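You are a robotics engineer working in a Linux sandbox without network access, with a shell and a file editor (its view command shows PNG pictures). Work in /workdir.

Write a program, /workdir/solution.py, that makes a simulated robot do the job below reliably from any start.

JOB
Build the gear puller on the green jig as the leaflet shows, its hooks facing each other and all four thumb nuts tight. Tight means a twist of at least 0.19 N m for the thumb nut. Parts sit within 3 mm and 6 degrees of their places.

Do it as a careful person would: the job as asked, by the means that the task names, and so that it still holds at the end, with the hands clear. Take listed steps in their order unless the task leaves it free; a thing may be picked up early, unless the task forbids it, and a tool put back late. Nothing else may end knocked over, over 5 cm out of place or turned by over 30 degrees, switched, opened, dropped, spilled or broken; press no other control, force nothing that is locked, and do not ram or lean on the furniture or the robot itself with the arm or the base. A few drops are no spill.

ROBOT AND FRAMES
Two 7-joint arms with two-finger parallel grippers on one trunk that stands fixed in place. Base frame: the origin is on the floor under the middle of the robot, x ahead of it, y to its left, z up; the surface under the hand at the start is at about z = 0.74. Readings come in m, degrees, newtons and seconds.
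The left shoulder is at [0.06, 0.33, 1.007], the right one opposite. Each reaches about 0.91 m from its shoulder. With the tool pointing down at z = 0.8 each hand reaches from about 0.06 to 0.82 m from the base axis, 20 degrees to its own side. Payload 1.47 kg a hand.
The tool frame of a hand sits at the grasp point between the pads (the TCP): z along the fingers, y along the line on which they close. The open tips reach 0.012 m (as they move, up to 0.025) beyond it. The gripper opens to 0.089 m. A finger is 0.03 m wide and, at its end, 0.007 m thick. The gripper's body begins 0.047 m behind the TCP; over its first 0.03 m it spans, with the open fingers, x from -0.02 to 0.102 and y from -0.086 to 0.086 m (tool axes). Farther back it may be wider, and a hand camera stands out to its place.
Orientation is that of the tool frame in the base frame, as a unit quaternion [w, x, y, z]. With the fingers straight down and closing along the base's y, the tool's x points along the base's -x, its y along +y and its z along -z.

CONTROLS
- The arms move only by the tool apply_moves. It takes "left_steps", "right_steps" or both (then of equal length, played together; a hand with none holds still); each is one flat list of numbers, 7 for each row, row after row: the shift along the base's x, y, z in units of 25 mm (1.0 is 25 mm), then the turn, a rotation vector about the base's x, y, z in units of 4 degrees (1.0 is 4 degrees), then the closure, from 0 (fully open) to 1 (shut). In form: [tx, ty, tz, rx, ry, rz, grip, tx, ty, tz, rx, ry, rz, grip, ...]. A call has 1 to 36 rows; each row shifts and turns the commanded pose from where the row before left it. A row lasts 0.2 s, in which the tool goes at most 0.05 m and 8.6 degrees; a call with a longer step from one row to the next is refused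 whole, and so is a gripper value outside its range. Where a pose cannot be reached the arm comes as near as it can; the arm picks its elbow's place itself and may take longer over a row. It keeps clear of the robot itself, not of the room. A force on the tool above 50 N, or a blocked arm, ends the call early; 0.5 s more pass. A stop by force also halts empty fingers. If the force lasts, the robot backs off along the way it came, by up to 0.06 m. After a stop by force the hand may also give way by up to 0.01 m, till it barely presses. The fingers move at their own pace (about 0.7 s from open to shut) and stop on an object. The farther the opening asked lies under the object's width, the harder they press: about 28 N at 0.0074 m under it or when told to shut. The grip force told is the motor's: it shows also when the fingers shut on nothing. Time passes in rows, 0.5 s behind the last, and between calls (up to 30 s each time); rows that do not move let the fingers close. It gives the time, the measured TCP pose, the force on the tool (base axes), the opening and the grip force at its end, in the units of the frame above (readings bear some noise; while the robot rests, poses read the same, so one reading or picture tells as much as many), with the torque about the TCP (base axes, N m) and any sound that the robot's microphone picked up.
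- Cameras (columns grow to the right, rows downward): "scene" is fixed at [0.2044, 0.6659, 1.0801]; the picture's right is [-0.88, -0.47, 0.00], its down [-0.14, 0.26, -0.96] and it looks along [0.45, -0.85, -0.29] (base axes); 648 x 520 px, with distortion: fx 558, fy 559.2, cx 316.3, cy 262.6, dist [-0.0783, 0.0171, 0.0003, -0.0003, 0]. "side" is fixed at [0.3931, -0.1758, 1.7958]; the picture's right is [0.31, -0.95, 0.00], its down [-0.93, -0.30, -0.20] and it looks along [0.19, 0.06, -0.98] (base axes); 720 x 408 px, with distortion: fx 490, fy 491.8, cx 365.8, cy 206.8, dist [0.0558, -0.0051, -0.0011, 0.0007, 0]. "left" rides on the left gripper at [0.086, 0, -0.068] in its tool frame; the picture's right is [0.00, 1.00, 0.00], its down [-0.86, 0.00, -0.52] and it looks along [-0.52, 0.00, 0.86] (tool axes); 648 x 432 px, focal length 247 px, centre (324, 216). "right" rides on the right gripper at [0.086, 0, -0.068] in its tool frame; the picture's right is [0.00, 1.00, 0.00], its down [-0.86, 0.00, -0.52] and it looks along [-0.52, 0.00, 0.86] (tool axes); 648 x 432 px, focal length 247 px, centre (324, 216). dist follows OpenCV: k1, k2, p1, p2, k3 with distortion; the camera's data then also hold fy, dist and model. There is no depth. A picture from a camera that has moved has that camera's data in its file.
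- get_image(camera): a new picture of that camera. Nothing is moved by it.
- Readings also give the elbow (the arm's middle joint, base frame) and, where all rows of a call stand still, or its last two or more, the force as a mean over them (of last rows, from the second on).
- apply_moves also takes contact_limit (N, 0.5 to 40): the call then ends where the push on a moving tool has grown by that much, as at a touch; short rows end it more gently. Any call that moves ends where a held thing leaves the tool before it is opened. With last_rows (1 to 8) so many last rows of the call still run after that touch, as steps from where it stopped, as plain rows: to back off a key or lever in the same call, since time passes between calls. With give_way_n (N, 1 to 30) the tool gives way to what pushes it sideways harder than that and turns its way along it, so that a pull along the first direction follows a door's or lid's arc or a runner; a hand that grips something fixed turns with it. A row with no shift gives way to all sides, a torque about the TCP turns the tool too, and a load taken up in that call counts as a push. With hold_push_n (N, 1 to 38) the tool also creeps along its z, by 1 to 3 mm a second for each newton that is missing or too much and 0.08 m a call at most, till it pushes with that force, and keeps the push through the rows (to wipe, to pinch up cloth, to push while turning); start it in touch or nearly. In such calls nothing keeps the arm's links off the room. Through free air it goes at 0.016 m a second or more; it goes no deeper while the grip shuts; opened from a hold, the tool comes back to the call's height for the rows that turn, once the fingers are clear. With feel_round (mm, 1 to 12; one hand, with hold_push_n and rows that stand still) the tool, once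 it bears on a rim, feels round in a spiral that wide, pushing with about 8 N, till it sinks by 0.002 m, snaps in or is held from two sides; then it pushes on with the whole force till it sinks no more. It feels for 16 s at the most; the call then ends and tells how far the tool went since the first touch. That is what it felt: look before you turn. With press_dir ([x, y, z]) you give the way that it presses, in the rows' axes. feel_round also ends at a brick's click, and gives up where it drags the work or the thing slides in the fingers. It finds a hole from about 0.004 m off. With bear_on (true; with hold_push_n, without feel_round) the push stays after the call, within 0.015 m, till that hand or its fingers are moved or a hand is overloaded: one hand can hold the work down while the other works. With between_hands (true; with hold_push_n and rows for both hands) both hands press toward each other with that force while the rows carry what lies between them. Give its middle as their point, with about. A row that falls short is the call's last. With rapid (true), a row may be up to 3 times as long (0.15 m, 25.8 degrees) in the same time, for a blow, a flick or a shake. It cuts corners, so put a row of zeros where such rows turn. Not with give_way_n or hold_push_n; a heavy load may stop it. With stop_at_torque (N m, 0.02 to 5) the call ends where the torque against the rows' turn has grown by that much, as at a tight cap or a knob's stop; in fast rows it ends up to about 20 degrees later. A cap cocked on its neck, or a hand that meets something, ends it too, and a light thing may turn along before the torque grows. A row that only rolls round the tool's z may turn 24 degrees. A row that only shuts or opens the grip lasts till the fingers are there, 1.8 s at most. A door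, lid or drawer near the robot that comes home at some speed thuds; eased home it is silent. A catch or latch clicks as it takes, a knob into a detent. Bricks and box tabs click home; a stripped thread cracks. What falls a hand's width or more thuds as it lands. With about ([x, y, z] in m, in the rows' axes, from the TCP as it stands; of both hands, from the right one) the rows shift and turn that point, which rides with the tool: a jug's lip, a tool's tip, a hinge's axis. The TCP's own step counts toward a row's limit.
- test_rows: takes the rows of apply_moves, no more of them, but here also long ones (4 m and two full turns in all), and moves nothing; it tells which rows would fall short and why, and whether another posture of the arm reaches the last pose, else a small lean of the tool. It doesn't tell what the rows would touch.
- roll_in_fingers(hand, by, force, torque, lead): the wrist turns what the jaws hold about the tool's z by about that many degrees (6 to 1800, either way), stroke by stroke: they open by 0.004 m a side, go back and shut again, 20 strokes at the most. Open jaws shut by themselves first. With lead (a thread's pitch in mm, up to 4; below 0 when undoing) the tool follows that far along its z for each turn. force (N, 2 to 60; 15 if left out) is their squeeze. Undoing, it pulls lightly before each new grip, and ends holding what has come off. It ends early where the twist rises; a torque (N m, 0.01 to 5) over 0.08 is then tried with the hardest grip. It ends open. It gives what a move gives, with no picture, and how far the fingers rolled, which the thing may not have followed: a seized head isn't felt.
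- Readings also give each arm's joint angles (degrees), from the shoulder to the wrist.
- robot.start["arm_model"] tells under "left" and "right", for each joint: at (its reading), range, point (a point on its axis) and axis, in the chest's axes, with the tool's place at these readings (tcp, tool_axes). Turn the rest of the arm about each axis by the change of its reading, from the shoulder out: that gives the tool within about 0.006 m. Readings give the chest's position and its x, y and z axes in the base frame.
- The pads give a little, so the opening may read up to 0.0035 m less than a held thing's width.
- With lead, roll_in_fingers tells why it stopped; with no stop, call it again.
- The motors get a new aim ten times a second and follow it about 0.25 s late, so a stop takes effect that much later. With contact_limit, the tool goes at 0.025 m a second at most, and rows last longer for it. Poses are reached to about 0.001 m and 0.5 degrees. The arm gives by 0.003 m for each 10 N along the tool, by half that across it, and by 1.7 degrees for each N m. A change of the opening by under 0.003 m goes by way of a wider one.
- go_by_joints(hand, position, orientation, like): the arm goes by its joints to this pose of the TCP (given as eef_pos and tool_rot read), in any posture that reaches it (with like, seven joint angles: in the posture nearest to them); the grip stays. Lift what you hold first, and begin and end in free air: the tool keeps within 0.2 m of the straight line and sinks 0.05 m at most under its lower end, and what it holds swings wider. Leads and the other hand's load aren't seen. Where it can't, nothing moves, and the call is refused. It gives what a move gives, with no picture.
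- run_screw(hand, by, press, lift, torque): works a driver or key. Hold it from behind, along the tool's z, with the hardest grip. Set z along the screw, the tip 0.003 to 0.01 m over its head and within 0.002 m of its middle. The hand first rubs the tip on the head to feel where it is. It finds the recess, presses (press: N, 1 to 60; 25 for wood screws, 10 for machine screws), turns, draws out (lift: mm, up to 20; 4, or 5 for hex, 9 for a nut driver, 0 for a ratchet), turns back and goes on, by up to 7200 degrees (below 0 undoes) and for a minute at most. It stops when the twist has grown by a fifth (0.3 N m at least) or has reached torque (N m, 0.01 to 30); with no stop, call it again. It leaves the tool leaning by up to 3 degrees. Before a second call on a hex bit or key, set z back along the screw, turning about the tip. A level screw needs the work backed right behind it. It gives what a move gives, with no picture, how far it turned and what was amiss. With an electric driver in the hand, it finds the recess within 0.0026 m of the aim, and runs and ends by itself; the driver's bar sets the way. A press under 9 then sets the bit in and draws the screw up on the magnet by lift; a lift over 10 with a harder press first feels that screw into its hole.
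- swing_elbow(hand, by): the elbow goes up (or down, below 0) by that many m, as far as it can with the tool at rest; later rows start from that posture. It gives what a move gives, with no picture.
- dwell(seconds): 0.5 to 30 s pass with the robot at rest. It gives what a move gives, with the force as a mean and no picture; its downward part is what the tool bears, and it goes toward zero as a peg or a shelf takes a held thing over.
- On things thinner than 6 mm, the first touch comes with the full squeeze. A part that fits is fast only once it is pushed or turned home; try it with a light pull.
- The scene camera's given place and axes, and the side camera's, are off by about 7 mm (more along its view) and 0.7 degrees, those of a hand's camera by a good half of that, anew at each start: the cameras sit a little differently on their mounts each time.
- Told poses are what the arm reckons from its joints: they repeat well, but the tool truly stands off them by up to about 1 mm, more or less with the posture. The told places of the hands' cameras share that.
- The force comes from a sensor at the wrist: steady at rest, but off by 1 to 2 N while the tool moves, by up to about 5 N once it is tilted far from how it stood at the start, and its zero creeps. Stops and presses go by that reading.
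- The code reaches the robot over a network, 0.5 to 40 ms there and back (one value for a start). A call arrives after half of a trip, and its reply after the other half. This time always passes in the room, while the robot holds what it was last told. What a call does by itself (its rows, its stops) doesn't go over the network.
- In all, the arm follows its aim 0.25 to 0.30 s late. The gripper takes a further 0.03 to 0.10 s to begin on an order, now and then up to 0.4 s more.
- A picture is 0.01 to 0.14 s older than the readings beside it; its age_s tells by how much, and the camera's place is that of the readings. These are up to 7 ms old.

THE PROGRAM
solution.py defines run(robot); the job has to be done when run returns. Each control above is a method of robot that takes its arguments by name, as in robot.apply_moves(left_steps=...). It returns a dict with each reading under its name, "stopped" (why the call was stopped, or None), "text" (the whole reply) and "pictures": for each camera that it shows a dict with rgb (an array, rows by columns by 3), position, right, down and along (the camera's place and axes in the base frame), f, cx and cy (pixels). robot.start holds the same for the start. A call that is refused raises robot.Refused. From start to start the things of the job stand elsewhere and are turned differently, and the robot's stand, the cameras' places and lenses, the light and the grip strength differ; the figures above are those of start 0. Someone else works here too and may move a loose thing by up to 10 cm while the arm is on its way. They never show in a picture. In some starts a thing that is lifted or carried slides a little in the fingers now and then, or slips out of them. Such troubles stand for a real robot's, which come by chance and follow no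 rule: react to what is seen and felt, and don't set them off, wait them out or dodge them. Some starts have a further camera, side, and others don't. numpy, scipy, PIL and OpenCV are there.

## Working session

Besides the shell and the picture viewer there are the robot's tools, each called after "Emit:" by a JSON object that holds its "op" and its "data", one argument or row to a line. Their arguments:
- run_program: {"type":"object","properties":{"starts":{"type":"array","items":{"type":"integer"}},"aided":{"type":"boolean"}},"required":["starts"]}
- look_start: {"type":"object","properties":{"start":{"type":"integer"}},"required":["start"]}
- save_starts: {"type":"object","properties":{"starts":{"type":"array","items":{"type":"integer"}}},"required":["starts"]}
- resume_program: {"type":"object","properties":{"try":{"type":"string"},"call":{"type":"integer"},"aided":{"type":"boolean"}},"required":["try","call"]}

Start 0 reads:
clock: 0.0
left_eef_pos: [0.4564, 0.0737, 1.0015]
left_tool_rot: [0.001, 0.0, 1.0, 0.0]
left_force: [0.0, 0.0, 0.0]
left_moment: [0.0, 0.0, 0.0]
left_opening: 0.0889
left_finger_force: 0.1
left_joint angles: [27.3, -0.7, 5.5, 112.1, 0.1, 68.6, -147.2]
left_elbow: [0.101, 0.3031, 1.301]
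right_eef_pos: [0.4004, -0.2319, 1.074]
right_tool_rot: [0.0, -0.001, 1.0, 0.0]
right_force: [0.0, 0.0, 0.0]
right_moment: [0.0, 0.0, 0.0]
right_opening: 0.0889
right_finger_force: 0.0
right_joint angles: [77.1, -37.8, -43.5, 121.4, -25.0, 88.1, -138.9]
right_elbow: [0.0621, -0.4841, 1.2619]
chest position: [-0.0002, -0.0002, 1.0071]
chest axes: [[1.0, 0.0004, 0.0], [-0.0004, 1.0, 0.0], [0.0, 0.0, 1.0]]
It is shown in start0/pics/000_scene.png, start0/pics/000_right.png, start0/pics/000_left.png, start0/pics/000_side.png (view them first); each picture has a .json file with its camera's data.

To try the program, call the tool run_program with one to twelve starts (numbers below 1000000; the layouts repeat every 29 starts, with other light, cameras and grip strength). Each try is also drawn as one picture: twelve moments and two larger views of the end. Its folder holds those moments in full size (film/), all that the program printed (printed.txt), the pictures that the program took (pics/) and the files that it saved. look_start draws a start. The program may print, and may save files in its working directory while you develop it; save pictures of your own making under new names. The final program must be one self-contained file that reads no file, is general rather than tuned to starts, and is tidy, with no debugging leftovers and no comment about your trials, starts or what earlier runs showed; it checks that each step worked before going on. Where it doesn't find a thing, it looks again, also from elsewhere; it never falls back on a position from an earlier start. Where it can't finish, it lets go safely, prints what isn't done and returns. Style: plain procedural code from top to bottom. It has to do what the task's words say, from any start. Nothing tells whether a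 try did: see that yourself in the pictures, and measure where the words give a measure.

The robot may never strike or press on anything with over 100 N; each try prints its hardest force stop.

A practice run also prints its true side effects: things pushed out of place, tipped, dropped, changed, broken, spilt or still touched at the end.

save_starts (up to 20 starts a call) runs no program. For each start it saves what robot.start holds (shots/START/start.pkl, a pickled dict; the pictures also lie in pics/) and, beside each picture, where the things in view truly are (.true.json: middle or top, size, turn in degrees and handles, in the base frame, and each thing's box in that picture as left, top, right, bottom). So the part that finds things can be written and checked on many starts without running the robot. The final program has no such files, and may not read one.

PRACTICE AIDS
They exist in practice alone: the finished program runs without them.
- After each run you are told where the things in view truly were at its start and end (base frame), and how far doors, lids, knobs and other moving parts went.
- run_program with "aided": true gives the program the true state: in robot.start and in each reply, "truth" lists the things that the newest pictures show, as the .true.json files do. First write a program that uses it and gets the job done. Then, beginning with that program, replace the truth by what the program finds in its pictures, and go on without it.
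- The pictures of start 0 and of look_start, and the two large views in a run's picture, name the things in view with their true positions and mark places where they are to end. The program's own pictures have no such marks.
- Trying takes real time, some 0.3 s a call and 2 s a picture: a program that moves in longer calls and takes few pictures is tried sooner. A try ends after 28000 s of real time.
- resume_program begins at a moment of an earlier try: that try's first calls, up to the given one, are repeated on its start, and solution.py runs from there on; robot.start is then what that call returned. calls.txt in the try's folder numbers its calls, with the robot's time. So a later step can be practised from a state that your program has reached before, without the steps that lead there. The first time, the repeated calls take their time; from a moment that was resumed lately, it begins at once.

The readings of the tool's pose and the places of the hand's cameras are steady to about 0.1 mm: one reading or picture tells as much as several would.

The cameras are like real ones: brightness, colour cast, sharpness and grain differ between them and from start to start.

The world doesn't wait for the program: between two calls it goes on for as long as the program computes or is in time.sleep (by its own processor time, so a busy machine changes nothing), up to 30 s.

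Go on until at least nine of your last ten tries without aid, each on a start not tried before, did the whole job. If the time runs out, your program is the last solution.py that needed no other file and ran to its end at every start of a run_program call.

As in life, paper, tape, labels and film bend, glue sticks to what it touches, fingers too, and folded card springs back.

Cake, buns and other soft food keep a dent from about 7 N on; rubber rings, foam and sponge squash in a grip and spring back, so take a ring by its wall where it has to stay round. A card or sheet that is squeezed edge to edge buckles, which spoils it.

```bash
cd /workdir; ls -laR . | head -50; for f in start0/pics/*.json; do echo $f; cat $f; echo; done; nproc; free -g; python3 -V; pip list 2>/dev/null
```

```text
.:
total 16
drwxr-xr-x  4 agent agent 4096 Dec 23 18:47 .
drwxr-xr-x 22 root  root  4096 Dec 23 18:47 ..
drwxr-xr-x  2 agent agent 4096 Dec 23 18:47 pics
drwxr-xr-x  3 agent agent 4096 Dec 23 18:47 start0

./pics:
total 8
drwxr-xr-x 2 agent agent 4096 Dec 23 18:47 .
drwxr-xr-x 4 agent agent 4096 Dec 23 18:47 ..

./start0:
total 12
drwxr-xr-x 3 agent agent 4096 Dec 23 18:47 .
drwxr-xr-x 4 agent agent 4096 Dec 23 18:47 ..
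drwxr-xr-x 2 agent agent 4096 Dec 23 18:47 pics

./start0/pics:
total 1728
drwxr-xr-x 2 agent agent   4096 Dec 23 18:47 .
drwxr-xr-x 3 agent agent   4096 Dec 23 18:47 ..
-rw-r--r-- 1 agent agent    192 Jan  1  1970 000_left.json
-rw-r--r-- 1 agent agent 415751 Jan  1  1970 000_left.png
-rw-r--r-- 1 agent agent    198 Jan  1  1970 000_right.json
-rw-r--r-- 1 agent agent 374721 Jan  1  1970 000_right.png
-rw-r--r-- 1 agent agent    277 Jan  1  1970 000_scene.json
-rw-r--r-- 1 agent agent 484439 Jan  1  1970 000_scene.png
-rw-r--r-- 1 agent agent    275 Jan  1  1970 000_side.json
-rw-r--r-- 1 agent agent 460895 Jan  1  1970 000_side.png
start0/pics/000_left.json
{"position": [0.3701, 0.0744, 1.0689], "right": [0.0008, 1.0, -0.0018], "down": [0.856, 0.0003, 0.517], "along": [0.517, -0.0019, -0.856], "f": 247.1, "cx": 324.0, "cy": 216.0, "age_s": 0.046}
start0/pics/000_right.json
{"position": [0.3141, -0.2309, 1.1419], "right": [-0.0007, 1.0, -0.0017], "down": [0.8566, 0.0015, 0.5161], "along": [0.5161, -0.0011, -0.8566], "f": 247.1, "cx": 324.0, "cy": 216.0, "age_s": 0.041}
start0/pics/000_scene.json
{"position": [0.2044, 0.6659, 1.0801], "right": [-0.8847, -0.4662, 0.0], "down": [-0.1351, 0.2564, -0.9571], "along": [0.4462, -0.8467, -0.2898], "f": 558.0, "cx": 316.3, "cy": 262.6, "fy": 559.2, "dist": [-0.0783, 0.0171, 0.0003, -0.0003, 0], "model": "radial", "age_s": 0.12}
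start0/pics/000_side.json
{"position": [0.3931, -0.1758, 1.7958], "right": [0.31, -0.9508, 0.0], "down": [-0.9317, -0.3037, -0.1993], "along": [0.1895, 0.0618, -0.9799], "f": 490.0, "cx": 365.8, "cy": 206.8, "fy": 491.8, "dist": [0.0558, -0.0051, -0.0011, 0.0007, 0], "model": "radial", "age_s": 0.12}
2
               total        used        free      shared  buff/cache   available
Mem:               3           0           3           0           0           3
Swap:              0           0           0
Python 3.13.15
```

View /workdir/start0/pics/000_scene.png

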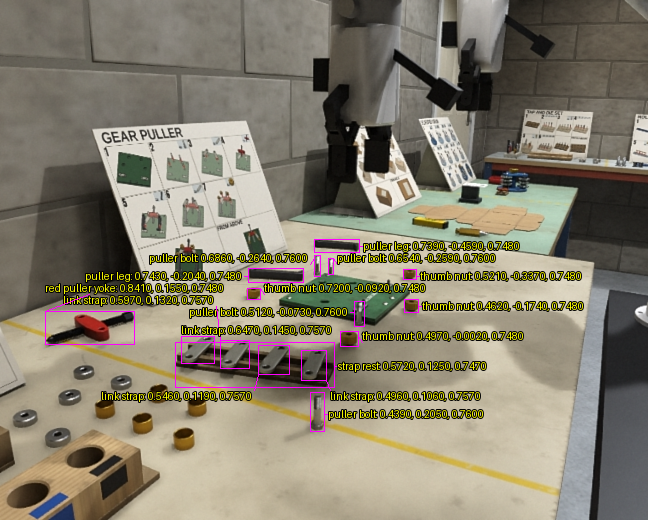

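View /workdir/start0/pics/000_right.png

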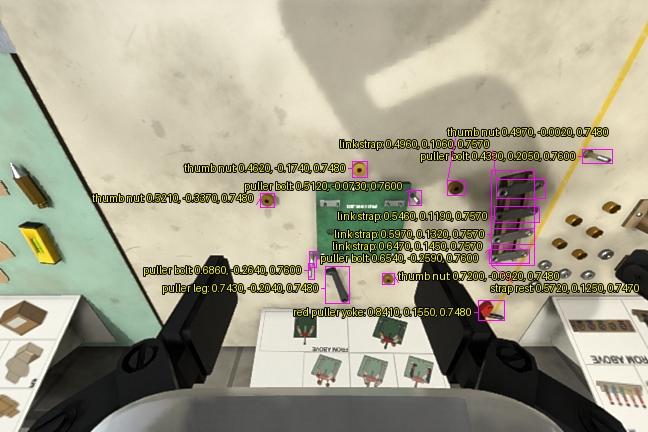

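View /workdir/start0/pics/000_left.png

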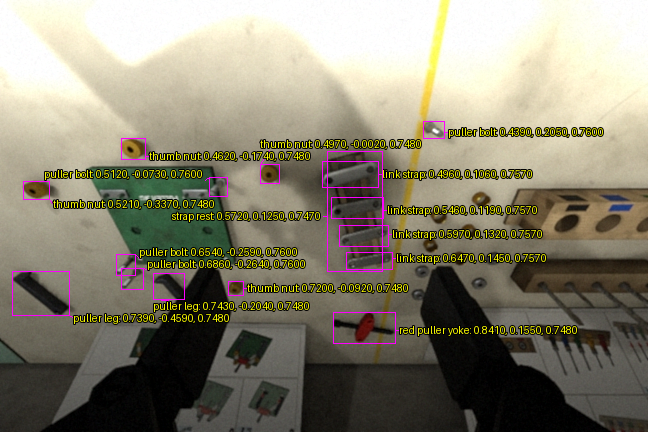

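View /workdir/start0/pics/000_side.png

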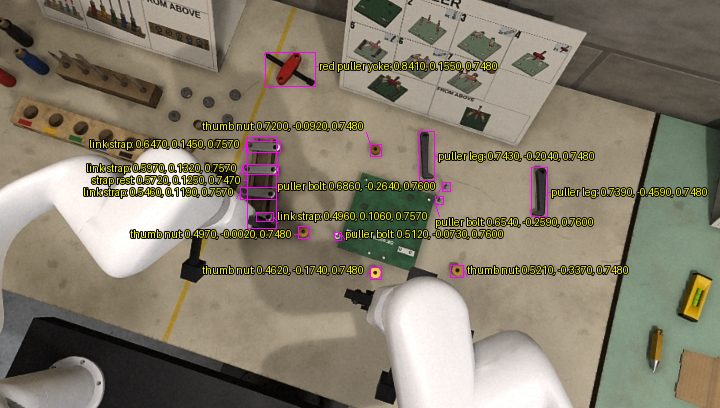

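Emit:
{"op": "save_starts", "data": {
  "starts": [0,1,2,3,4,5,6,7,8,9,10,11,12,13,14,15,16,17,18,19]
}}

```text
shots/0: start.pkl, pics/000_scene.true.json, pics/000_right.true.json, pics/000_left.true.json, pics/000_side.true.json
shots/1: start.pkl, pics/000_scene.true.json, pics/000_right.true.json, pics/000_left.true.json, pics/000_side.true.json
shots/2: start.pkl, pics/000_scene.true.json, pics/000_right.true.json, pics/000_left.true.json, pics/000_side.true.json
shots/3: start.pkl, pics/000_scene.true.json, pics/000_right.true.json, pics/000_left.true.json, pics/000_side.true.json
shots/4: start.pkl, pics/000_scene.true.json, pics/000_right.true.json, pics/000_left.true.json, pics/000_side.true.json
shots/5: start.pkl, pics/000_scene.true.json, pics/000_right.true.json, pics/000_left.true.json, pics/000_side.true.json
shots/6: start.pkl, pics/000_scene.true.json, pics/000_right.true.json, pics/000_left.true.json, pics/000_side.true.json
shots/7: start.pkl, pics/000_scene.true.json, pics/000_right.true.json, pics/000_left.true.json, pics/000_side.true.json
shots/8: start.pkl, pics/000_scene.true.json, pics/000_right.true.json, pics/000_left.true.json, pics/000_side.true.json
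shots/9: start.pkl, pics/000_scene.true.json, pics/000_right.true.json, pics/000_left.true.json, pics/000_side.true.json
shots/10: start.pkl, pics/000_scene.true.json, pics/000_right.true.json, pics/000_left.true.json, pics/000_side.true.json
shots/11: start.pkl, pics/000_scene.true.json, pics/000_right.true.json, pics/000_left.true.json, pics/000_side.true.json
shots/12: start.pkl, pics/000_scene.true.json, pics/000_right.true.json, pics/000_left.true.json, pics/000_side.true.json
shots/13: start.pkl, pics/000_scene.true.json, pics/000_right.true.json, pics/000_left.true.json, pics/000_side.true.json
shots/14: start.pkl, pics/000_scene.true.json, pics/000_right.true.json, pics/000_left.true.json, pics/000_side.true.json
shots/15: start.pkl, pics/000_scene.true.json, pics/000_right.true.json, pics/000_left.true.json, pics/000_side.true.json
shots/16: start.pkl, pics/000_scene.true.json, pics/000_right.true.json, pics/000_left.true.json, pics/000_side.true.json
shots/17: start.pkl, pics/000_scene.true.json, pics/000_right.true.json, pics/000_left.true.json, pics/000_side.true.json
shots/18: start.pkl, pics/000_scene.true.json, pics/000_right.true.json, pics/000_left.true.json, pics/000_side.true.json
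shots/19: start.pkl, pics/000_scene.true.json, pics/000_right.true.json, pics/000_left.true.json, pics/000_side.true.json
```

```bash
cd /workdir; ls -R shots | head -40; python3 -c "
import numpy, scipy, cv2, PIL; print(numpy.__version__, scipy.__version__, cv2.__version__, PIL.__version__)
try:
  import matplotlib; print('mpl')
except Exception as e: print(e)
"; which gcc g++ cc
```

```text
shots:
0
1
10
11
12
13
14
15
16
17
18
19
2
3
4
5
6
7
8
9

shots/0:
pics
start.pkl

shots/0/pics:
000_left.json
000_left.png
000_left.true.json
000_right.json
000_right.png
000_right.true.json
000_scene.json
000_scene.png
000_scene.true.json
000_side.json
000_side.png
000_side.true.json

2.3.5 1.16.1 4.12.0 12.3.0
No module named 'matplotlib'which: no gcc in (/usr/local/sbin:/usr/local/bin:/usr/sbin:/usr/bin:/sbin:/bin)
which: no g++ in (/usr/local/sbin:/usr/local/bin:/usr/sbin:/usr/bin:/sbin:/bin)
which: no cc in (/usr/local/sbin:/usr/local/bin:/usr/sbin:/usr/bin:/sbin:/bin)
```

```bash
cd /workdir; cat shots/0/pics/000_side.true.json; echo; python3 -c "
import pickle
d=pickle.load(open('shots/0/start.pkl','rb'))
for k,v in d.items():
    if k=='pictures':
        for c,p in v.items(): print(c,{a:(b if a!='rgb' else b.shape) for a,b in p.items()})
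    else: print(k,v)
"
```

```text
{"time_s": 0.0, "things": [{"name": "puller bolt", "centre": [0.686, -0.264, 0.76], "size": [0.015, 0.013, 0.039], "yaw": -2.0, "tilt": 0, "foot_top_z": [0.74, 0.779], "box": [442, 182, 450, 191]}, {"name": "puller bolt", "centre": [0.654, -0.259, 0.76], "size": [0.015, 0.013, 0.039], "yaw": 82.0, "tilt": 0, "foot_top_z": [0.74, 0.779], "box": [435, 196, 443, 204]}, {"name": "puller bolt", "centre": [0.439, 0.205, 0.76], "size": [0.015, 0.013, 0.039], "yaw": 164.0, "tilt": 0, "foot_top_z": [0.74, 0.779]}, {"name": "puller bolt", "centre": [0.512, -0.073, 0.76], "size": [0.015, 0.013, 0.039], "yaw": 61.0, "tilt": 0, "foot_top_z": [0.74, 0.779], "box": [334, 232, 341, 240]}, {"name": "link strap", "centre": [0.496, 0.106, 0.757], "size": [0.075, 0.02, 0.004], "yaw": -74.0, "tilt": 0, "foot_top_z": [0.755, 0.759], "box": [256, 212, 273, 221]}, {"name": "link strap", "centre": [0.546, 0.119, 0.757], "size": [0.075, 0.02, 0.004], "yaw": -78.0, "tilt": 0, "foot_top_z": [0.755, 0.759], "box": [240, 187, 276, 199]}, {"name": "link strap", "centre": [0.597, 0.132, 0.757], "size": [0.075, 0.02, 0.004], "yaw": -73.0, "tilt": 0, "foot_top_z": [0.755, 0.759], "box": [243, 164, 278, 174]}, {"name": "link strap", "centre": [0.647, 0.145, 0.757], "size": [0.075, 0.02, 0.004], "yaw": -76.0, "tilt": 0, "foot_top_z": [0.755, 0.759], "box": [246, 141, 280, 152]}, {"name": "red puller yoke", "centre": [0.841, 0.155, 0.748], "size": [0.084, 0.134, 0.016], "yaw": 165.0, "tilt": 0, "foot_top_z": [0.74, 0.756], "box": [265, 52, 315, 86]}, {"name": "puller leg", "centre": [0.743, -0.204, 0.748], "size": [0.029, 0.106, 0.016], "yaw": 108.0, "tilt": 180, "foot_top_z": [0.74, 0.756], "box": [419, 131, 434, 180]}, {"name": "puller leg", "centre": [0.739, -0.459, 0.748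], "size": [0.029, 0.106, 0.016], "yaw": -75.0, "tilt": 0, "foot_top_z": [0.74, 0.756], "box": [531, 167, 547, 216]}, {"name": "thumb nut", "centre": [0.497, -0.002, 0.748], "size": [0.024, 0.024, 0.015], "yaw": -75.0, "tilt": 0, "foot_top_z": [0.74, 0.755], "box": [298, 226, 309, 238]}, {"name": "thumb nut", "centre": [0.462, -0.174, 0.748], "size": [0.024, 0.024, 0.015], "yaw": 27.0, "tilt": 0, "foot_top_z": [0.74, 0.755], "box": [370, 267, 381, 279]}, {"name": "thumb nut", "centre": [0.72, -0.092, 0.748], "size": [0.024, 0.024, 0.015], "yaw": -136.0, "tilt": 0, "foot_top_z": [0.74, 0.755], "box": [370, 144, 381, 156]}, {"name": "thumb nut", "centre": [0.521, -0.337, 0.748], "size": [0.024, 0.024, 0.015], "yaw": 65.0, "tilt": 0, "foot_top_z": [0.74, 0.755], "box": [450, 265, 463, 277]}, {"name": "strap rest", "centre": [0.572, 0.125, 0.747], "size": [0.2, 0.05, 0.015], "yaw": 14.0, "tilt": 0, "foot_top_z": [0.74, 0.755], "box": [247, 137, 276, 228]}]}
stopped None
text clock: 0.0
left_eef_pos: [0.4564, 0.0737, 1.0015]
left_tool_rot: [0.001, 0.0, 1.0, 0.0]
left_force: [0.0, 0.0, 0.0]
left_moment: [0.0, 0.0, 0.0]
left_opening: 0.0889
left_finger_force: 0.1
left_joint angles: [27.3, -0.7, 5.5, 112.1, 0.1, 68.6, -147.2]
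left_elbow: [0.101, 0.3031, 1.301]
right_eef_pos: [0.4004, -0.2319, 1.074]
right_tool_rot: [0.0, -0.001, 1.0, 0.0]
right_force: [0.0, 0.0, 0.0]
right_moment: [0.0, 0.0, 0.0]
right_opening: 0.0889
right_finger_force: 0.0
right_joint angles: [77.1, -37.8, -43.5, 121.4, -25.0, 88.1, -138.9]
right_elbow: [0.0621, -0.4841, 1.2619]
chest position: [-0.0002, -0.0002, 1.0071]
chest axes: [[1.0, 0.0004, 0.0], [-0.0004, 1.0, 0.0], [0.0, 0.0, 1.0]]
clock 0.0
left_eef_pos [0.4564, 0.0737, 1.0015]
left_tool_rot [0.001, 0.0, 1.0, 0.0]
left_force [0.0, 0.0, 0.0]
left_moment [0.0, 0.0, 0.0]
left_opening 0.0889
left_finger_force 0.1
left_joint angles [27.3, -0.7, 5.5, 112.1, 0.1, 68.6, -147.2]
left_elbow [0.101, 0.3031, 1.301]
right_eef_pos [0.4004, -0.2319, 1.074]
right_tool_rot [0.0, -0.001, 1.0, 0.0]
right_force [0.0, 0.0, 0.0]
right_moment [0.0, 0.0, 0.0]
right_opening 0.0889
right_finger_force 0.0
right_joint angles [77.1, -37.8, -43.5, 121.4, -25.0, 88.1, -138.9]
right_elbow [0.0621, -0.4841, 1.2619]
chest position [-0.0002, -0.0002, 1.0071]
chest axes [[1.0, 0.0004, 0.0], [-0.0004, 1.0, 0.0], [0.0, 0.0, 1.0]]
scene {'position': array([0.2044, 0.6659, 1.0801]), 'right': array([-0.8847, -0.4662,  0.    ]), 'down': array([-0.1351,  0.2564, -0.9571]), 'along': array([ 0.4462, -0.8467, -0.2898]), 'f': 558.0, 'cx': 316.3, 'cy': 262.6, 'fy': 559.2, 'dist': array([-0.0783,  0.0171,  0.0003, -0.0003,  0.    ]), 'model': 'radial', 'age_s': 0.12, 'rgb': (520, 648, 3)}
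right {'position': array([ 0.3141, -0.2309,  1.1419]), 'right': array([-7.0e-04,  1.0e+00, -1.7e-03]), 'down': array([0.8566, 0.0015, 0.5161]), 'along': array([ 0.5161, -0.0011, -0.8566]), 'f': 247.1, 'cx': 324.0, 'cy': 216.0, 'age_s': 0.041, 'rgb': (432, 648, 3)}
left {'position': array([0.3701, 0.0744, 1.0689]), 'right': array([ 8.0e-04,  1.0e+00, -1.8e-03]), 'down': array([8.56e-01, 3.00e-04, 5.17e-01]), 'along': array([ 0.517 , -0.0019, -0.856 ]), 'f': 247.1, 'cx': 324.0, 'cy': 216.0, 'age_s': 0.046, 'rgb': (432, 648, 3)}
side {'position': array([ 0.3931, -0.1758,  1.7958]), 'right': array([ 0.31  , -0.9508,  0.    ]), 'down': array([-0.9317, -0.3037, -0.1993]), 'along': array([ 0.1895,  0.0618, -0.9799]), 'f': 490.0, 'cx': 365.8, 'cy': 206.8, 'fy': 491.8, 'dist': array([ 0.0558, -0.0051, -0.0011,  0.0007,  0.    ]), 'model': 'radial', 'age_s': 0.12, 'rgb': (408, 720, 3)}
arm_model {'left': {'at': [27.32, -0.75, 5.53, 112.1, 0.07, 68.58, -147.23], 'range': [[-175.0, 175.0], [-116.0, 118.0], [-175.0, 175.0], [-3.0, 181.0], [-175.0, 175.0], [-95.0, 178.0], [-175.0, 175.0]], 'point': [[0.06, 0.33, 0.0], [0.06, 0.33, 0.0], [0.0566, 0.3317, 0.293], [0.1007, 0.3033, 0.2937], [0.3924, 0.115, 0.2411], [0.3924, 0.115, 0.2411], [0.4564, 0.0737, 0.1442]], 'axis': [[0.0, 0.0, -1.0], [0.459, 0.8884, 0.0], [0.0116, -0.006, -0.9999], [0.5424, 0.8401, 0.0013], [-0.7826, 0.5048, 0.3642], [0.5421, 0.8403, 0.0001], [-0.001, 0.0005, 1.0]], 'slides': [False, False, False, False, False, False, False], 'tcp': [0.4565, 0.0737, -0.0056], 'tool_axes': [[-1.0, 0.001, -0.001], [0.001, 1.0, -0.0005], [0.001, -0.0005, -1.0]]}, 'right': {'at': [77.09, -37.79, -43.5, 121.42, -24.98, 88.14, -138.94], 'range': [[-175.0, 175.0], [-116.0, 118.0], [-175.0, 175.0], [-3.0, 181.0], [-175.0, 175.0], [-95.0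, 178.0], [-175.0, 175.0]], 'point': [[0.06, -0.33, 0.0], [0.06, -0.33, 0.0], [0.0199, -0.505, 0.2316], [0.0618, -0.4837, 0.2549], [0.3431, -0.2819, 0.3139], [0.3431, -0.2819, 0.3139], [0.4004, -0.232, 0.2169]], 'axis': [[0.0, 0.0, 1.0], [-0.9747, 0.2235, 0.0], [-0.1369, -0.5972, 0.7903], [-0.5854, 0.6924, 0.4218], [0.7533, 0.6568, -0.0327], [-0.6572, 0.7537, -0.0003], [-0.0001, -0.0004, -1.0]], 'slides': [False, False, False, False, False, False, False], 'tcp': [0.4003, -0.2321, 0.0671], 'tool_axes': [[-1.0, -0.0005, 0.0001], [-0.0005, 1.0, -0.0004], [-0.0001, -0.0004, -1.0]]}}
```

Emit:
{"op": "save_starts", "data": {
  "starts": [20,21,22,23,24,25,26,27,28]
}}

```text
shots/20: start.pkl, pics/000_scene.true.json, pics/000_right.true.json, pics/000_left.true.json, pics/000_side.true.json
shots/21: start.pkl, pics/000_scene.true.json, pics/000_right.true.json, pics/000_left.true.json, pics/000_side.true.json
shots/22: start.pkl, pics/000_scene.true.json, pics/000_right.true.json, pics/000_left.true.json, pics/000_side.true.json
shots/23: start.pkl, pics/000_scene.true.json, pics/000_right.true.json, pics/000_left.true.json, pics/000_side.true.json
shots/24: start.pkl, pics/000_scene.true.json, pics/000_right.true.json, pics/000_left.true.json, pics/000_side.true.json
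shots/25: start.pkl, pics/000_scene.true.json, pics/000_right.true.json, pics/000_left.true.json, pics/000_side.true.json
shots/26: start.pkl, pics/000_scene.true.json, pics/000_right.true.json, pics/000_left.true.json, pics/000_side.true.json
shots/27: start.pkl, pics/000_scene.true.json, pics/000_right.true.json, pics/000_left.true.json, pics/000_side.true.json
shots/28: start.pkl, pics/000_scene.true.json, pics/000_right.true.json, pics/000_left.true.json, pics/000_side.true.json
```

```bash
cd /workdir; cat > show_truth.py <<'E'
import pickle, json, glob, sys
for s in range(29):
    d=pickle.load(open(f'shots/{s}/start.pkl','rb'))
    things={}
    for f in glob.glob(f'shots/{s}/pics/*.true.json'):
        for t in json.load(open(f))['things']:
            things[(t['name'],tuple(t['centre']))]=t
    print('==',s, list(d['pictures']), d['left_eef_pos'], d['right_eef_pos'], d['chest position'], d['pictures']['scene']['position'])
    for n in sorted(set(k[0] for k in things)):
        ts=[t for k,t in things.items() if k[0]==n]
        print('  ',n, set(tuple(t['size']) for t in ts), ' '.join('(%.3f %.3f %.3f y%d t%d)'%(*t['centre'],t['yaw'],t['tilt']) for t in ts))
E
python3 show_truth.py | head -120
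```

```text
== 0 ['scene', 'right', 'left', 'side'] [0.4564, 0.0737, 1.0015] [0.4004, -0.2319, 1.074] [-0.0002, -0.0002, 1.0071] [0.2044 0.6659 1.0801]
   link strap {(0.075, 0.02, 0.004)} (0.496 0.106 0.757 y-74 t0) (0.546 0.119 0.757 y-78 t0) (0.597 0.132 0.757 y-73 t0) (0.647 0.145 0.757 y-76 t0)
   puller bolt {(0.015, 0.013, 0.039)} (0.686 -0.264 0.760 y-2 t0) (0.654 -0.259 0.760 y82 t0) (0.439 0.205 0.760 y164 t0) (0.512 -0.073 0.760 y61 t0)
   puller leg {(0.029, 0.106, 0.016)} (0.743 -0.204 0.748 y108 t180) (0.739 -0.459 0.748 y-75 t0)
   red puller yoke {(0.084, 0.134, 0.016)} (0.841 0.155 0.748 y165 t0)
   strap rest {(0.2, 0.05, 0.015)} (0.572 0.125 0.747 y14 t0)
   thumb nut {(0.024, 0.024, 0.015)} (0.497 -0.002 0.748 y-75 t0) (0.462 -0.174 0.748 y27 t0) (0.720 -0.092 0.748 y-136 t0) (0.521 -0.337 0.748 y65 t0)
== 1 ['scene', 'right', 'left', 'side'] [0.4499, 0.22, 1.0085] [0.3772, -0.5742, 1.0732] [-0.0001, 0.0, 1.007] [0.411  0.7635 1.2603]
   brass ferrule {(0.02, 0.02, 0.014)} (0.568 0.395 0.747 y-90 t0)
   link strap {(0.075, 0.02, 0.004)} (0.626 0.264 0.757 y-100 t0) (0.677 0.253 0.757 y-104 t0) (0.727 0.243 0.757 y-99 t0) (0.778 0.232 0.757 y-102 t0)
   puller bolt {(0.015, 0.013, 0.039)} (0.866 0.289 0.760 y-180 t0) (0.655 0.083 0.760 y-73 t0) (0.363 0.181 0.760 y160 t0) (0.630 0.156 0.760 y-29 t0)
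   puller leg {(0.029, 0.106, 0.016)} (0.625 -0.180 0.748 y91 t180) (0.745 -0.003 0.748 y173 t0)
   red puller yoke {(0.084, 0.134, 0.016)} (0.344 0.034 0.748 y6 t0)
   thumb nut {(0.024, 0.024, 0.015)} (0.710 -0.360 0.748 y-100 t0) (0.671 -0.116 0.748 y-8 t0) (0.713 -0.230 0.748 y100 t0) (0.785 -0.152 0.747 y11 t0)
== 2 ['scene', 'right', 'left', 'side'] [0.4125, 0.2094, 1.0201] [0.4386, -0.1484, 1.0598] [-0.0001, -0.0001, 1.007] [ 0.2937 -0.8306  1.2532]
   link strap {(0.075, 0.02, 0.004)} (0.497 0.241 0.757 y-97 t0) (0.548 0.233 0.757 y-101 t0) (0.599 0.225 0.757 y-96 t0) (0.651 0.216 0.757 y-99 t0)
   puller bolt {(0.015, 0.013, 0.039)} (0.513 0.100 0.760 y-137 t0) (0.872 0.189 0.760 y107 t0) (0.420 0.069 0.760 y-172 t0) (0.482 0.063 0.760 y-160 t0)
   puller leg {(0.029, 0.106, 0.016)} (0.658 -0.227 0.748 y96 t180) (0.557 -0.292 0.748 y-11 t0)
   red puller yoke {(0.084, 0.134, 0.016)} (0.714 0.022 0.748 y-140 t0)
   strap rest {(0.2, 0.05, 0.015)} (0.574 0.229 0.747 y-9 t0)
   thumb nut {(0.024, 0.024, 0.015)} (0.461 -0.351 0.748 y-88 t0) (0.383 -0.056 0.748 y-82 t0) (0.798 -0.355 0.748 y-151 t0) (0.564 -0.193 0.748 y24 t0)
== 3 ['scene', 'right', 'left', 'side'] [0.3818, 0.0871, 1.0749] [0.3303, -0.6256, 1.0052] [-0.0, 0.0, 1.0071] [0.1154 0.6042 1.2646]
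   link strap {(0.075, 0.02, 0.004)} (0.484 0.243 0.757 y-102 t0) (0.535 0.230 0.757 y-106 t0) (0.585 0.218 0.757 y-101 t0) (0.636 0.206 0.757 y-104 t0)
   plumb bob {(0.021, 0.086, 0.018)} (0.542 -0.657 0.749 y-86 t0)
   puller bolt {(0.015, 0.013, 0.039)} (0.588 -0.173 0.760 y165 t0) (0.698 -0.175 0.760 y171 t0) (0.711 0.256 0.760 y-51 t0) (0.887 0.228 0.760 y94 t0)
   puller leg {(0.029, 0.106, 0.016)} (0.707 -0.232 0.748 y75 t180) (0.665 -0.331 0.748 y-103 t0)
   red puller yoke {(0.084, 0.134, 0.016)} (0.764 0.010 0.748 y-13 t0)
   thumb nut {(0.024, 0.024, 0.015)} (0.629 0.047 0.748 y-72 t0) (0.754 -0.313 0.748 y79 t0) (0.580 0.058 0.748 y96 t0) (0.740 -0.133 0.748 y-174 t0)
== 4 ['scene', 'right', 'left', 'side'] [0.3749, 0.1112, 1.0857] [0.4155, -0.2039, 1.0652] [0.0001, 0.0001, 1.0072] [ 0.1016 -0.8174  1.186 ]
   link strap {(0.075, 0.02, 0.004)} (0.529 0.198 0.757 y-66 t0) (0.578 0.217 0.757 y-70 t0) (0.626 0.236 0.757 y-65 t0) (0.674 0.255 0.757 y-68 t0)
   puller bolt {(0.015, 0.013, 0.039)} (0.456 0.095 0.760 y-113 t0) (0.504 -0.164 0.760 y147 t0) (0.722 -0.056 0.760 y-14 t0) (0.625 -0.176 0.760 y178 t0)
   puller leg {(0.029, 0.106, 0.016)} (0.705 -0.255 0.748 y79 t180) (0.575 -0.263 0.748 y-75 t0)
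   red puller yoke {(0.084, 0.134, 0.016)} (0.677 0.062 0.748 y-115 t0)
   strap rest {(0.2, 0.05, 0.015)} (0.602 0.227 0.747 y22 t0)
   thumb nut {(0.024, 0.024, 0.015)} (0.467 0.026 0.748 y32 t0) (0.836 -0.340 0.748 y75 t0) (0.797 -0.136 0.748 y51 t0) (0.666 -0.371 0.748 y8 t0)
== 5 ['scene', 'right', 'left', 'side'] [0.4055, 0.223, 1.0587] [0.4408, -0.1432, 1.0644] [-0.0001, -0.0001, 1.0072] [0.2966 0.6976 1.0724]
   link strap {(0.075, 0.02, 0.004)} (0.476 0.202 0.757 y-89 t0) (0.528 0.202 0.757 y-93 t0) (0.580 0.201 0.757 y-88 t0) (0.632 0.200 0.757 y-91 t0)
   puller bolt {(0.015, 0.013, 0.039)} (0.693 0.265 0.760 y11 t0) (0.471 0.057 0.760 y14 t0) (0.789 0.145 0.760 y107 t0) (0.616 -0.118 0.760 y-4 t0)
   puller leg {(0.029, 0.106, 0.016)} (0.693 -0.186 0.748 y95 t180) (0.516 -0.308 0.748 y-127 t0)
   red puller yoke {(0.084, 0.134, 0.016)} (0.734 0.025 0.748 y-154 t0)
   strap rest {(0.2, 0.05, 0.015)} (0.554 0.201 0.747 y-1 t0)
   thumb nut {(0.024, 0.024, 0.015)} (0.649 -0.284 0.748 y101 t0) (0.730 -0.106 0.748 y86 t0) (0.758 -0.266 0.748 y4 t0) (0.779 -0.126 0.748 y-68 t0)
== 6 ['scene', 'right', 'left', 'side'] [0.388, 0.5596, 1.0882] [0.3833, -0.2594, 1.0704] [0.0001, -0.0, 1.007] [-0.0584  0.8025  1.1825]
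   link strap {(0.075, 0.02, 0.004)} (0.634 0.173 0.757 y-89 t0) (0.686 0.172 0.757 y-93 t0) (0.738 0.171 0.757 y-88 t0) (0.790 0.171 0.757 y-91 t0)
   longest screwdriver shank {(0.013, 0.013, 0.137)} (0.730 0.565 0.814 y-70 t0)
   puller bolt {(0.015, 0.013, 0.039)} (0.739 0.246 0.760 y-28 t0) (0.477 0.066 0.760 y92 t0) (0.428 -0.103 0.760 y123 t0) (0.517 -0.256 0.760 y-21 t0)
   puller leg {(0.029, 0.106, 0.016)} (0.736 -0.248 0.748 y93 t180) (0.810 -0.342 0.748 y162 t0)
   red puller yoke {(0.084, 0.134, 0.016)} (0.634 0.028 0.748 y36 t0)
   thumb nut {(0.024, 0.024, 0.015)} (0.763 -0.055 0.748 y-124 t0) (0.662 -0.363 0.748 y49 t0) (0.793 -0.124 0.748 y177 t0) (0.668 -0.456 0.748 y-145 t0)
== 7 ['scene', 'right', 'left', 'side'] [0.4172, 0.2004, 1.0409] [0.4163, -0.2026, 1.0606] [-0.0001, -0.0001, 1.007] [0.335  0.8595 1.0494]
   link strap {(0.075, 0.02, 0.004)} (0.574 0.339 0.757 y-95 t0) (0.625 0.333 0.757 y-99 t0) (0.677 0.326 0.757 y-94 t0) (0.728 0.319 0.757 y-97 t0)
   puller bolt {(0.015, 0.013, 0.039)} (0.748 -0.104 0.760 y-152 t0) (0.783 0.325 0.760 y134 t0) (0.558 0.421 0.760 y-35 t0) (0.679 -0.086 0.760 y-139 t0)
   puller leg {(0.029, 0.106, 0.016)} (0.713 -0.158 0.748 y80 t180) (0.682 -0.262 0.748 y-43 t0)
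   red puller yoke {(0.084, 0.134, 0.016)} (0.662 0.204 0.748 y-107 t0)
   strap rest {(0.2, 0.05, 0.015)} (0.651 0.329 0.747 y-7 t0)
   thumb nut {(0.024, 0.024, 0.015)} (0.626 -0.093 0.748 y-41 t0) (0.454 -0.142 0.748 y171 t0) (0.808 0.032 0.748 y-44 t0) (0.800 -0.046 0.748 y70 t0)
== 8 ['scene', 'right', 'left', 'side'] [0.3916, 0.5547, 1.0759] [0.3972, -0.2367, 1.084] [-0.0001, 0.0, 1.0069] [ 0.0993 -0.7631  1.1477]
   brass ferrule {(0.02, 0.02, 0.014)} (0.540 0.400 0.747 y-90 t0)
   link strap {(0.075, 0.02, 0.004)} (0.642 0.181 0.757 y-85 t0) (0.694 0.184 0.757 y-89 t0) (0.746 0.186 0.757 y-84 t0) (0.798 0.189 0.757 y-87 t0)
   puller bolt {(0.015, 0.013, 0.039)} (0.434 -0.071 0.760 y39 t0) (0.576 0.103 0.760 y46 t0) (0.396 0.175 0.760 y-2 t0) (0.458 -0.134 0.760 y-81 t0)
   puller leg {(0.029, 0.106, 0.016)} (0.685 -0.280 0.748 y69 t180) (0.740 -0.123 0.748 y-68 t0)
   red puller yoke {(0.084, 0.134, 0.016)} (0.700 0.056 0.748 y-99 t0)
   thumb nut {(0.024, 0.024, 0.015)} (0.625 -0.381 0.748 y82 t0) (0.305 -0.148 0.748 y97 t0) (0.487 0.076 0.748 y-179 t0) (0.529 -0.375 0.748 y-152 t0)
== 9 ['scene', 'right', 'left', 'side'] [0.4219, 0.19, 1.0366] [0.3978, -0.2362, 1.0577] [0.0, -0.0001, 1.007] [0.2599 0.7471 1.2641]
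   brass ferrule {(0.02, 0.02, 0.014)} (0.568 0.345 0.747 y-90 t0)
   link strap {(0.075, 0.02, 0.004)} (0.606 0.220 0.757 y-89 t0) (0.658 0.220 0.757 y-93 t0) (0.710 0.219 0.757 y-88 t0) (0.762 0.218 0.757 y-91 t0)
   puller bolt {(0.015, 0.013, 0.039)} (0.749 0.081 0.760 y147 t0) (0.703 -0.143 0.760 y120 t0) (0.479 -0.062 0.760 y28 t0) (0.372 0.053 0.760 y-20 t0)
   puller leg {(0.029, 0.106, 0.016)} (0.597 -0.172 0.748 y83 t180) (0.733 -0.237 0.748 y1 t0)
   red puller yoke {(0.084, 0.134, 0.016)} (0.644 0.066 0.748 y-102 t0)
   thumb nut {(0.024, 0.024, 0.015)} (0.640 -0.239 0.748 y72 t0) (0.457 -0.351 0.748 y13 t0) (0.471 -0.114 0.748 y-11 t0) (0.756 -0.040 0.748 y-128 t0)
== 10 ['scene', 'right', 'left', 'side'] [0.4397, 0.144, 0.9951] [0.3784, -0.2661, 1.0933] [-0.0001, -0.0001, 1.0071] [ 0.1507 -1.1473  1.3439]
   link strap {(0.075, 0.02, 0.004)} (0.469 0.265 0.757 y-117 t0) (0.515 0.240 0.757 y-121 t0) (0.560 0.215 0.757 y-116 t0) (0.606 0.189 0.757 y-119 t0)
   puller bolt {(0.015, 0.013, 0.039)} (0.672 -0.115 0.760 y-161 t0) (0.737 0.179 0.760 y173 t0) (0.730 -0.174 0.760 y-27 t0) (0.773 -0.101 0.760 y-153 t0)
   puller leg {(0.029, 0.106, 0.016)} (0.649 -0.185 0.748 y108 t180) (0.769 -0.366 0.748 y-96 t0)
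   red puller yoke {(0.084, 0.134, 0.016)} (0.677 0.063 0.748 y-58 t0)
   strap rest {(0.2, 0.05, 0.015)} (0.538 0.227 0.747 y-29 t0)
   thumb nut {(0.024, 0.024, 0.015)} (0.427 -0.190 0.748 y-57 t0) (0.647 -0.278 0.748 y-162 t0) (0.677 -0.341 0.748 y-113 t0) (0.579 -0.262 0.748 y89 t0)
== 11 ['scene', 'right', 'left', 'side'] [0.4231, 0.1875, 1.0463] [0.4313, -0.1691, 1.0161] [-0.0001, 0.0001, 1.0069] [0.1253 0.7744 1.0482]
   link strap {(0.075, 0.02, 0.004)} (0.527 0.302 0.757 y-79 t0) (0.579 0.311 0.757 y-83 t0) (0.630 0.319 0.757 y-78 t0) (0.681 0.328 0.757 y-81 t0)
   puller bolt {(0.015, 0.013, 0.039)} (0.473 0.073 0.760 y121 t0) (0.611 0.200 0.760 y35 t0) (0.482 -0.071 0.760 y88 t0) (0.790 -0.040 0.760 y126 t0)
   puller leg {(0.029, 0.106, 0.016)} (0.649 -0.152 0.748 y85 t180) (0.514 -0.258 0.748 y-70 t0)
   red puller yoke {(0.084, 0.134, 0.016)} (0.708 0.129 0.748 y-84 t0)
   strap rest {(0.2, 0.05, 0.015)} (0.604 0.315 0.747 y9 t0)
   thumb nut {(0.024, 0.024, 0.015)} (0.424 0.093 0.747 y-49 t0) (0.691 -0.037 0.748 y-125 t0) (0.758 -0.222 0.748 y88 t0) (0.701 0.017 0.748 y112 t0)
== 12 ['scene', 'right', 'left', 'side'] [0.419, 0.1967, 1.0681] [0.4811, -0.2464, 0.9846] [0.0001, -0.0, 1.007] [ 0.1913 -0.8005  1.2706]
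   link strap {(0.075, 0.02, 0.004)} (0.545 0.312 0.757 y-83 t0) (0.596 0.317 0.757 y-87 t0) (0.648 0.321 0.757 y-82 t0) (0.700 0.326 0.757 y-85 t0)
   puller bolt {(0.015, 0.013, 0.039)} (0.454 -0.083 0.760 y-46 t0) (0.580 0.165 0.760 y85 t0) (0.666 0.195 0.760 y-33 t0) (0.592 0.076 0.760 y-47 t0)
   puller leg {(0.029, 0.106, 0.016)} (0.651 -0.114 0.748 y94 t180) (0.707 -0.223 0.748 y-77 t0)
   red puller yoke {(0.084, 0.134, 0.016)} (0.718 0.083 0.748 y170 t0)
   strap rest {(0.2, 0.05, 0.015)} (0.622 0.319 0.747 y5 t0)
   thumb nut {(0.024, 0.024, 0.015)} (0.548 -0.299 0.748 y158 t0) (0.535 -0.118 0.748 y70 t0) (0.394 -0.020 0.748 y-14 t0) (0.802 -0.327 0.748 y83 t0)
== 13 ['scene', 'right', 'left', 'side'] [0.563, 0.0926, 0.984] [0.3904, -0.2482, 1.0816] [0.0001, -0.0001, 1.0072] [ 0.0378 -1.2288  1.2409]
   link strap {(0.075, 0.02, 0.004)} (0.606 0.118 0.757 y-87 t0) (0.658 0.119 0.757 y-91 t0) (0.710 0.119 0.757 y-86 t0) (0.762 0.120 0.757 y-89 t0)
   puller bolt {(0.015, 0.013, 0.039)} (0.480 0.237 0.760 y112 t0) (0.489 0.191 0.760 y-42 t0) (0.391 -0.186 0.760 y-44 t0) (0.760 -0.142 0.760 y-77 t0)
   puller leg {(0.029, 0.106, 0.016)} (0.730 -0.335 0.748 y106 t180) (0.715 -0.233 0.748 y-25 t0)
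   red puller yoke {(0.084, 0.134, 0.016)} (0.621 -0.020 0.748 y-106 t0)
   strap rest {(0.2, 0.05, 0.015)} (0.684 0.119 0.747 y1 t0)
   thumb nut {(0.024, 0.024, 0.015)} (0.576 -0.384 0.748 y111 t0) (0.634 -0.340 0.748 y39 t0) (0.439 -0.256 0.748 y161 t0) (0.688 -0.454 0.748 y53 t0)
== 14 ['scene', 'right', 'left', 'side'] [0.4469, 0.2402, 1.0917] [0.4272, -0.1775, 1.067] [0.0, 0.0, 1.0071] [-0.1349  0.8958  1.3587]
   link strap {(0.075, 0.02, 0.004)} (0.624 0.202 0.757 y-95 t0) (0.676 0.196 0.757 y-99 t0) (0.727 0.189 0.757 y-94 t0) (0.779 0.182 0.757 y-97 t0)
   puller bolt {(0.015, 0.013, 0.039)} (0.728 0.283 0.760 y-145 t0) (0.864 0.371 0.760 y123 t0) (0.657 0.128 0.760 y-121 t0) (0.781 0.057 0.760 y37 t0)
   puller leg {(0.029, 0.106, 0.016)} (0.736 -0.177 0.748 y113 t180) (0.738 -0.084 0.748 y124 t0)
   red puller yoke {(0.084, 0.134, 0.016)} (0.464 0.212 0.748 y149 t0)
   strap rest {(0.2, 0.05, 0.015)} (0.702 0.192 0.747 y-7 t0)
   thumb nut {(0.024, 0.024, 0.015)} (0.494 0.017 0.748 y-15 t0) (0.737 -0.246 0.748 y-86 t0) (0.425 -0.055 0.748 y27 t0) (0.547 -0.125 0.748 y133 t0)
== 15 ['scene', 'right', 'left', 'side'] [0.416, 0.2035, 1.0274] [0.3723, -0.1213, 1.0765] [0.0001, -0.0001, 1.0068] [ 0.2911 -0.7695  1.1334]
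   brass ferrule {(0.02, 0.02, 0.014)} (0.568 0.445 0.747 y-90 t0)
   link strap {(0.075, 0.02, 0.004)} (0.596 0.349 0.757 y-91 t0) (0.648 0.346 0.757 y-95 t0) (0.700 0.344 0.757 y-90 t0) (0.752 0.341 0.757 y-93 t0)
   puller bolt {(0.015, 0.013, 0.039)} (0.493 0.147 0.760 y-84 t0) (0.480 0.199 0.760 y-79 t0) (0.703 -0.038 0.760 y9 t0) (0.742 -0.065 0.760 y-127 t0)
   puller leg {(0.029, 0.106, 0.016)} (0.638 -0.151 0.748 y110 t180) (0.752 0.074 0.748 y77 t0)
   red puller yoke {(0.084, 0.134, 0.016)} (0.728 0.190 0.748 y166 t0)
   thumb nut {(0.024, 0.024, 0.015)} (0.567 -0.078 0.748 y109 t0) (0.823 -0.219 0.748 y147 t0) (0.438 -0.128 0.748 y-161 t0) (0.448 0.023 0.748 y179 t0)
== 16 ['scene', 'right', 'left', 'side'] [0.3986, 0.2355, 1.0529] [0.4574, -0.0722, 1.0054] [-0.0, -0.0001, 1.0069] [0.2243 0.8461 1.2756]
   link strap {(0.075, 0.02, 0.004)} (0.573 0.420 0.757 y-99 t0) (0.624 0.410 0.757 y-103 t0) (0.675 0.400 0.757 y-98 t0) (0.726 0.390 0.757 y-101 t0)
   puller bolt {(0.015, 0.013, 0.039)} (0.502 -0.028 0.760 y55 t0) (0.610 -0.011 0.760 y125 t0) (0.438 0.095 0.760 y-178 t0) (0.511 0.423 0.760 y-143 t0)
   puller leg {(0.029, 0.106, 0.016)} (0.718 0.059 0.748 y80 t180) (0.422 -0.002 0.748 y-71 t0)
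   red puller yoke {(0.084, 0.134, 0.016)} (0.646 0.254 0.748 y-113 t0)
   strap rest {(0.2, 0.05, 0.015)} (0.650 0.405 0.747 y-11 t0)
   thumb nut {(0.024, 0.024, 0.015)} (0.742 -0.092 0.748 y57 t0) (0.718 -0.184 0.748 y-70 t0) (0.571 -0.261 0.748 y27 t0) (0.607 -0.195 0.748 y36 t0)
== 17 ['scene', 'right', 'left', 'side'] [0.3732, 0.2741, 1.0937] [0.4453, -0.1254, 1.0156] [0.0001, 0.0, 1.007] [ 0.3647 -0.8395  1.1349]
```

```bash
cd /workdir; python3 -c "
import pickle, numpy as np, cv2
from PIL import Image
ims=[]
for s in range(1,13):
    d=pickle.load(open(f'shots/{s}/start.pkl','rb'))
    ims.append(cv2.resize(d['pictures']['scene']['rgb'],(486,390),interpolation=cv2.INTER_AREA))
Image.fromarray(np.vstack([np.hstack(ims[i:i+4]) for i in range(0,12,4)])).save('pics/m.png')
"
```

```text
(no output)
```

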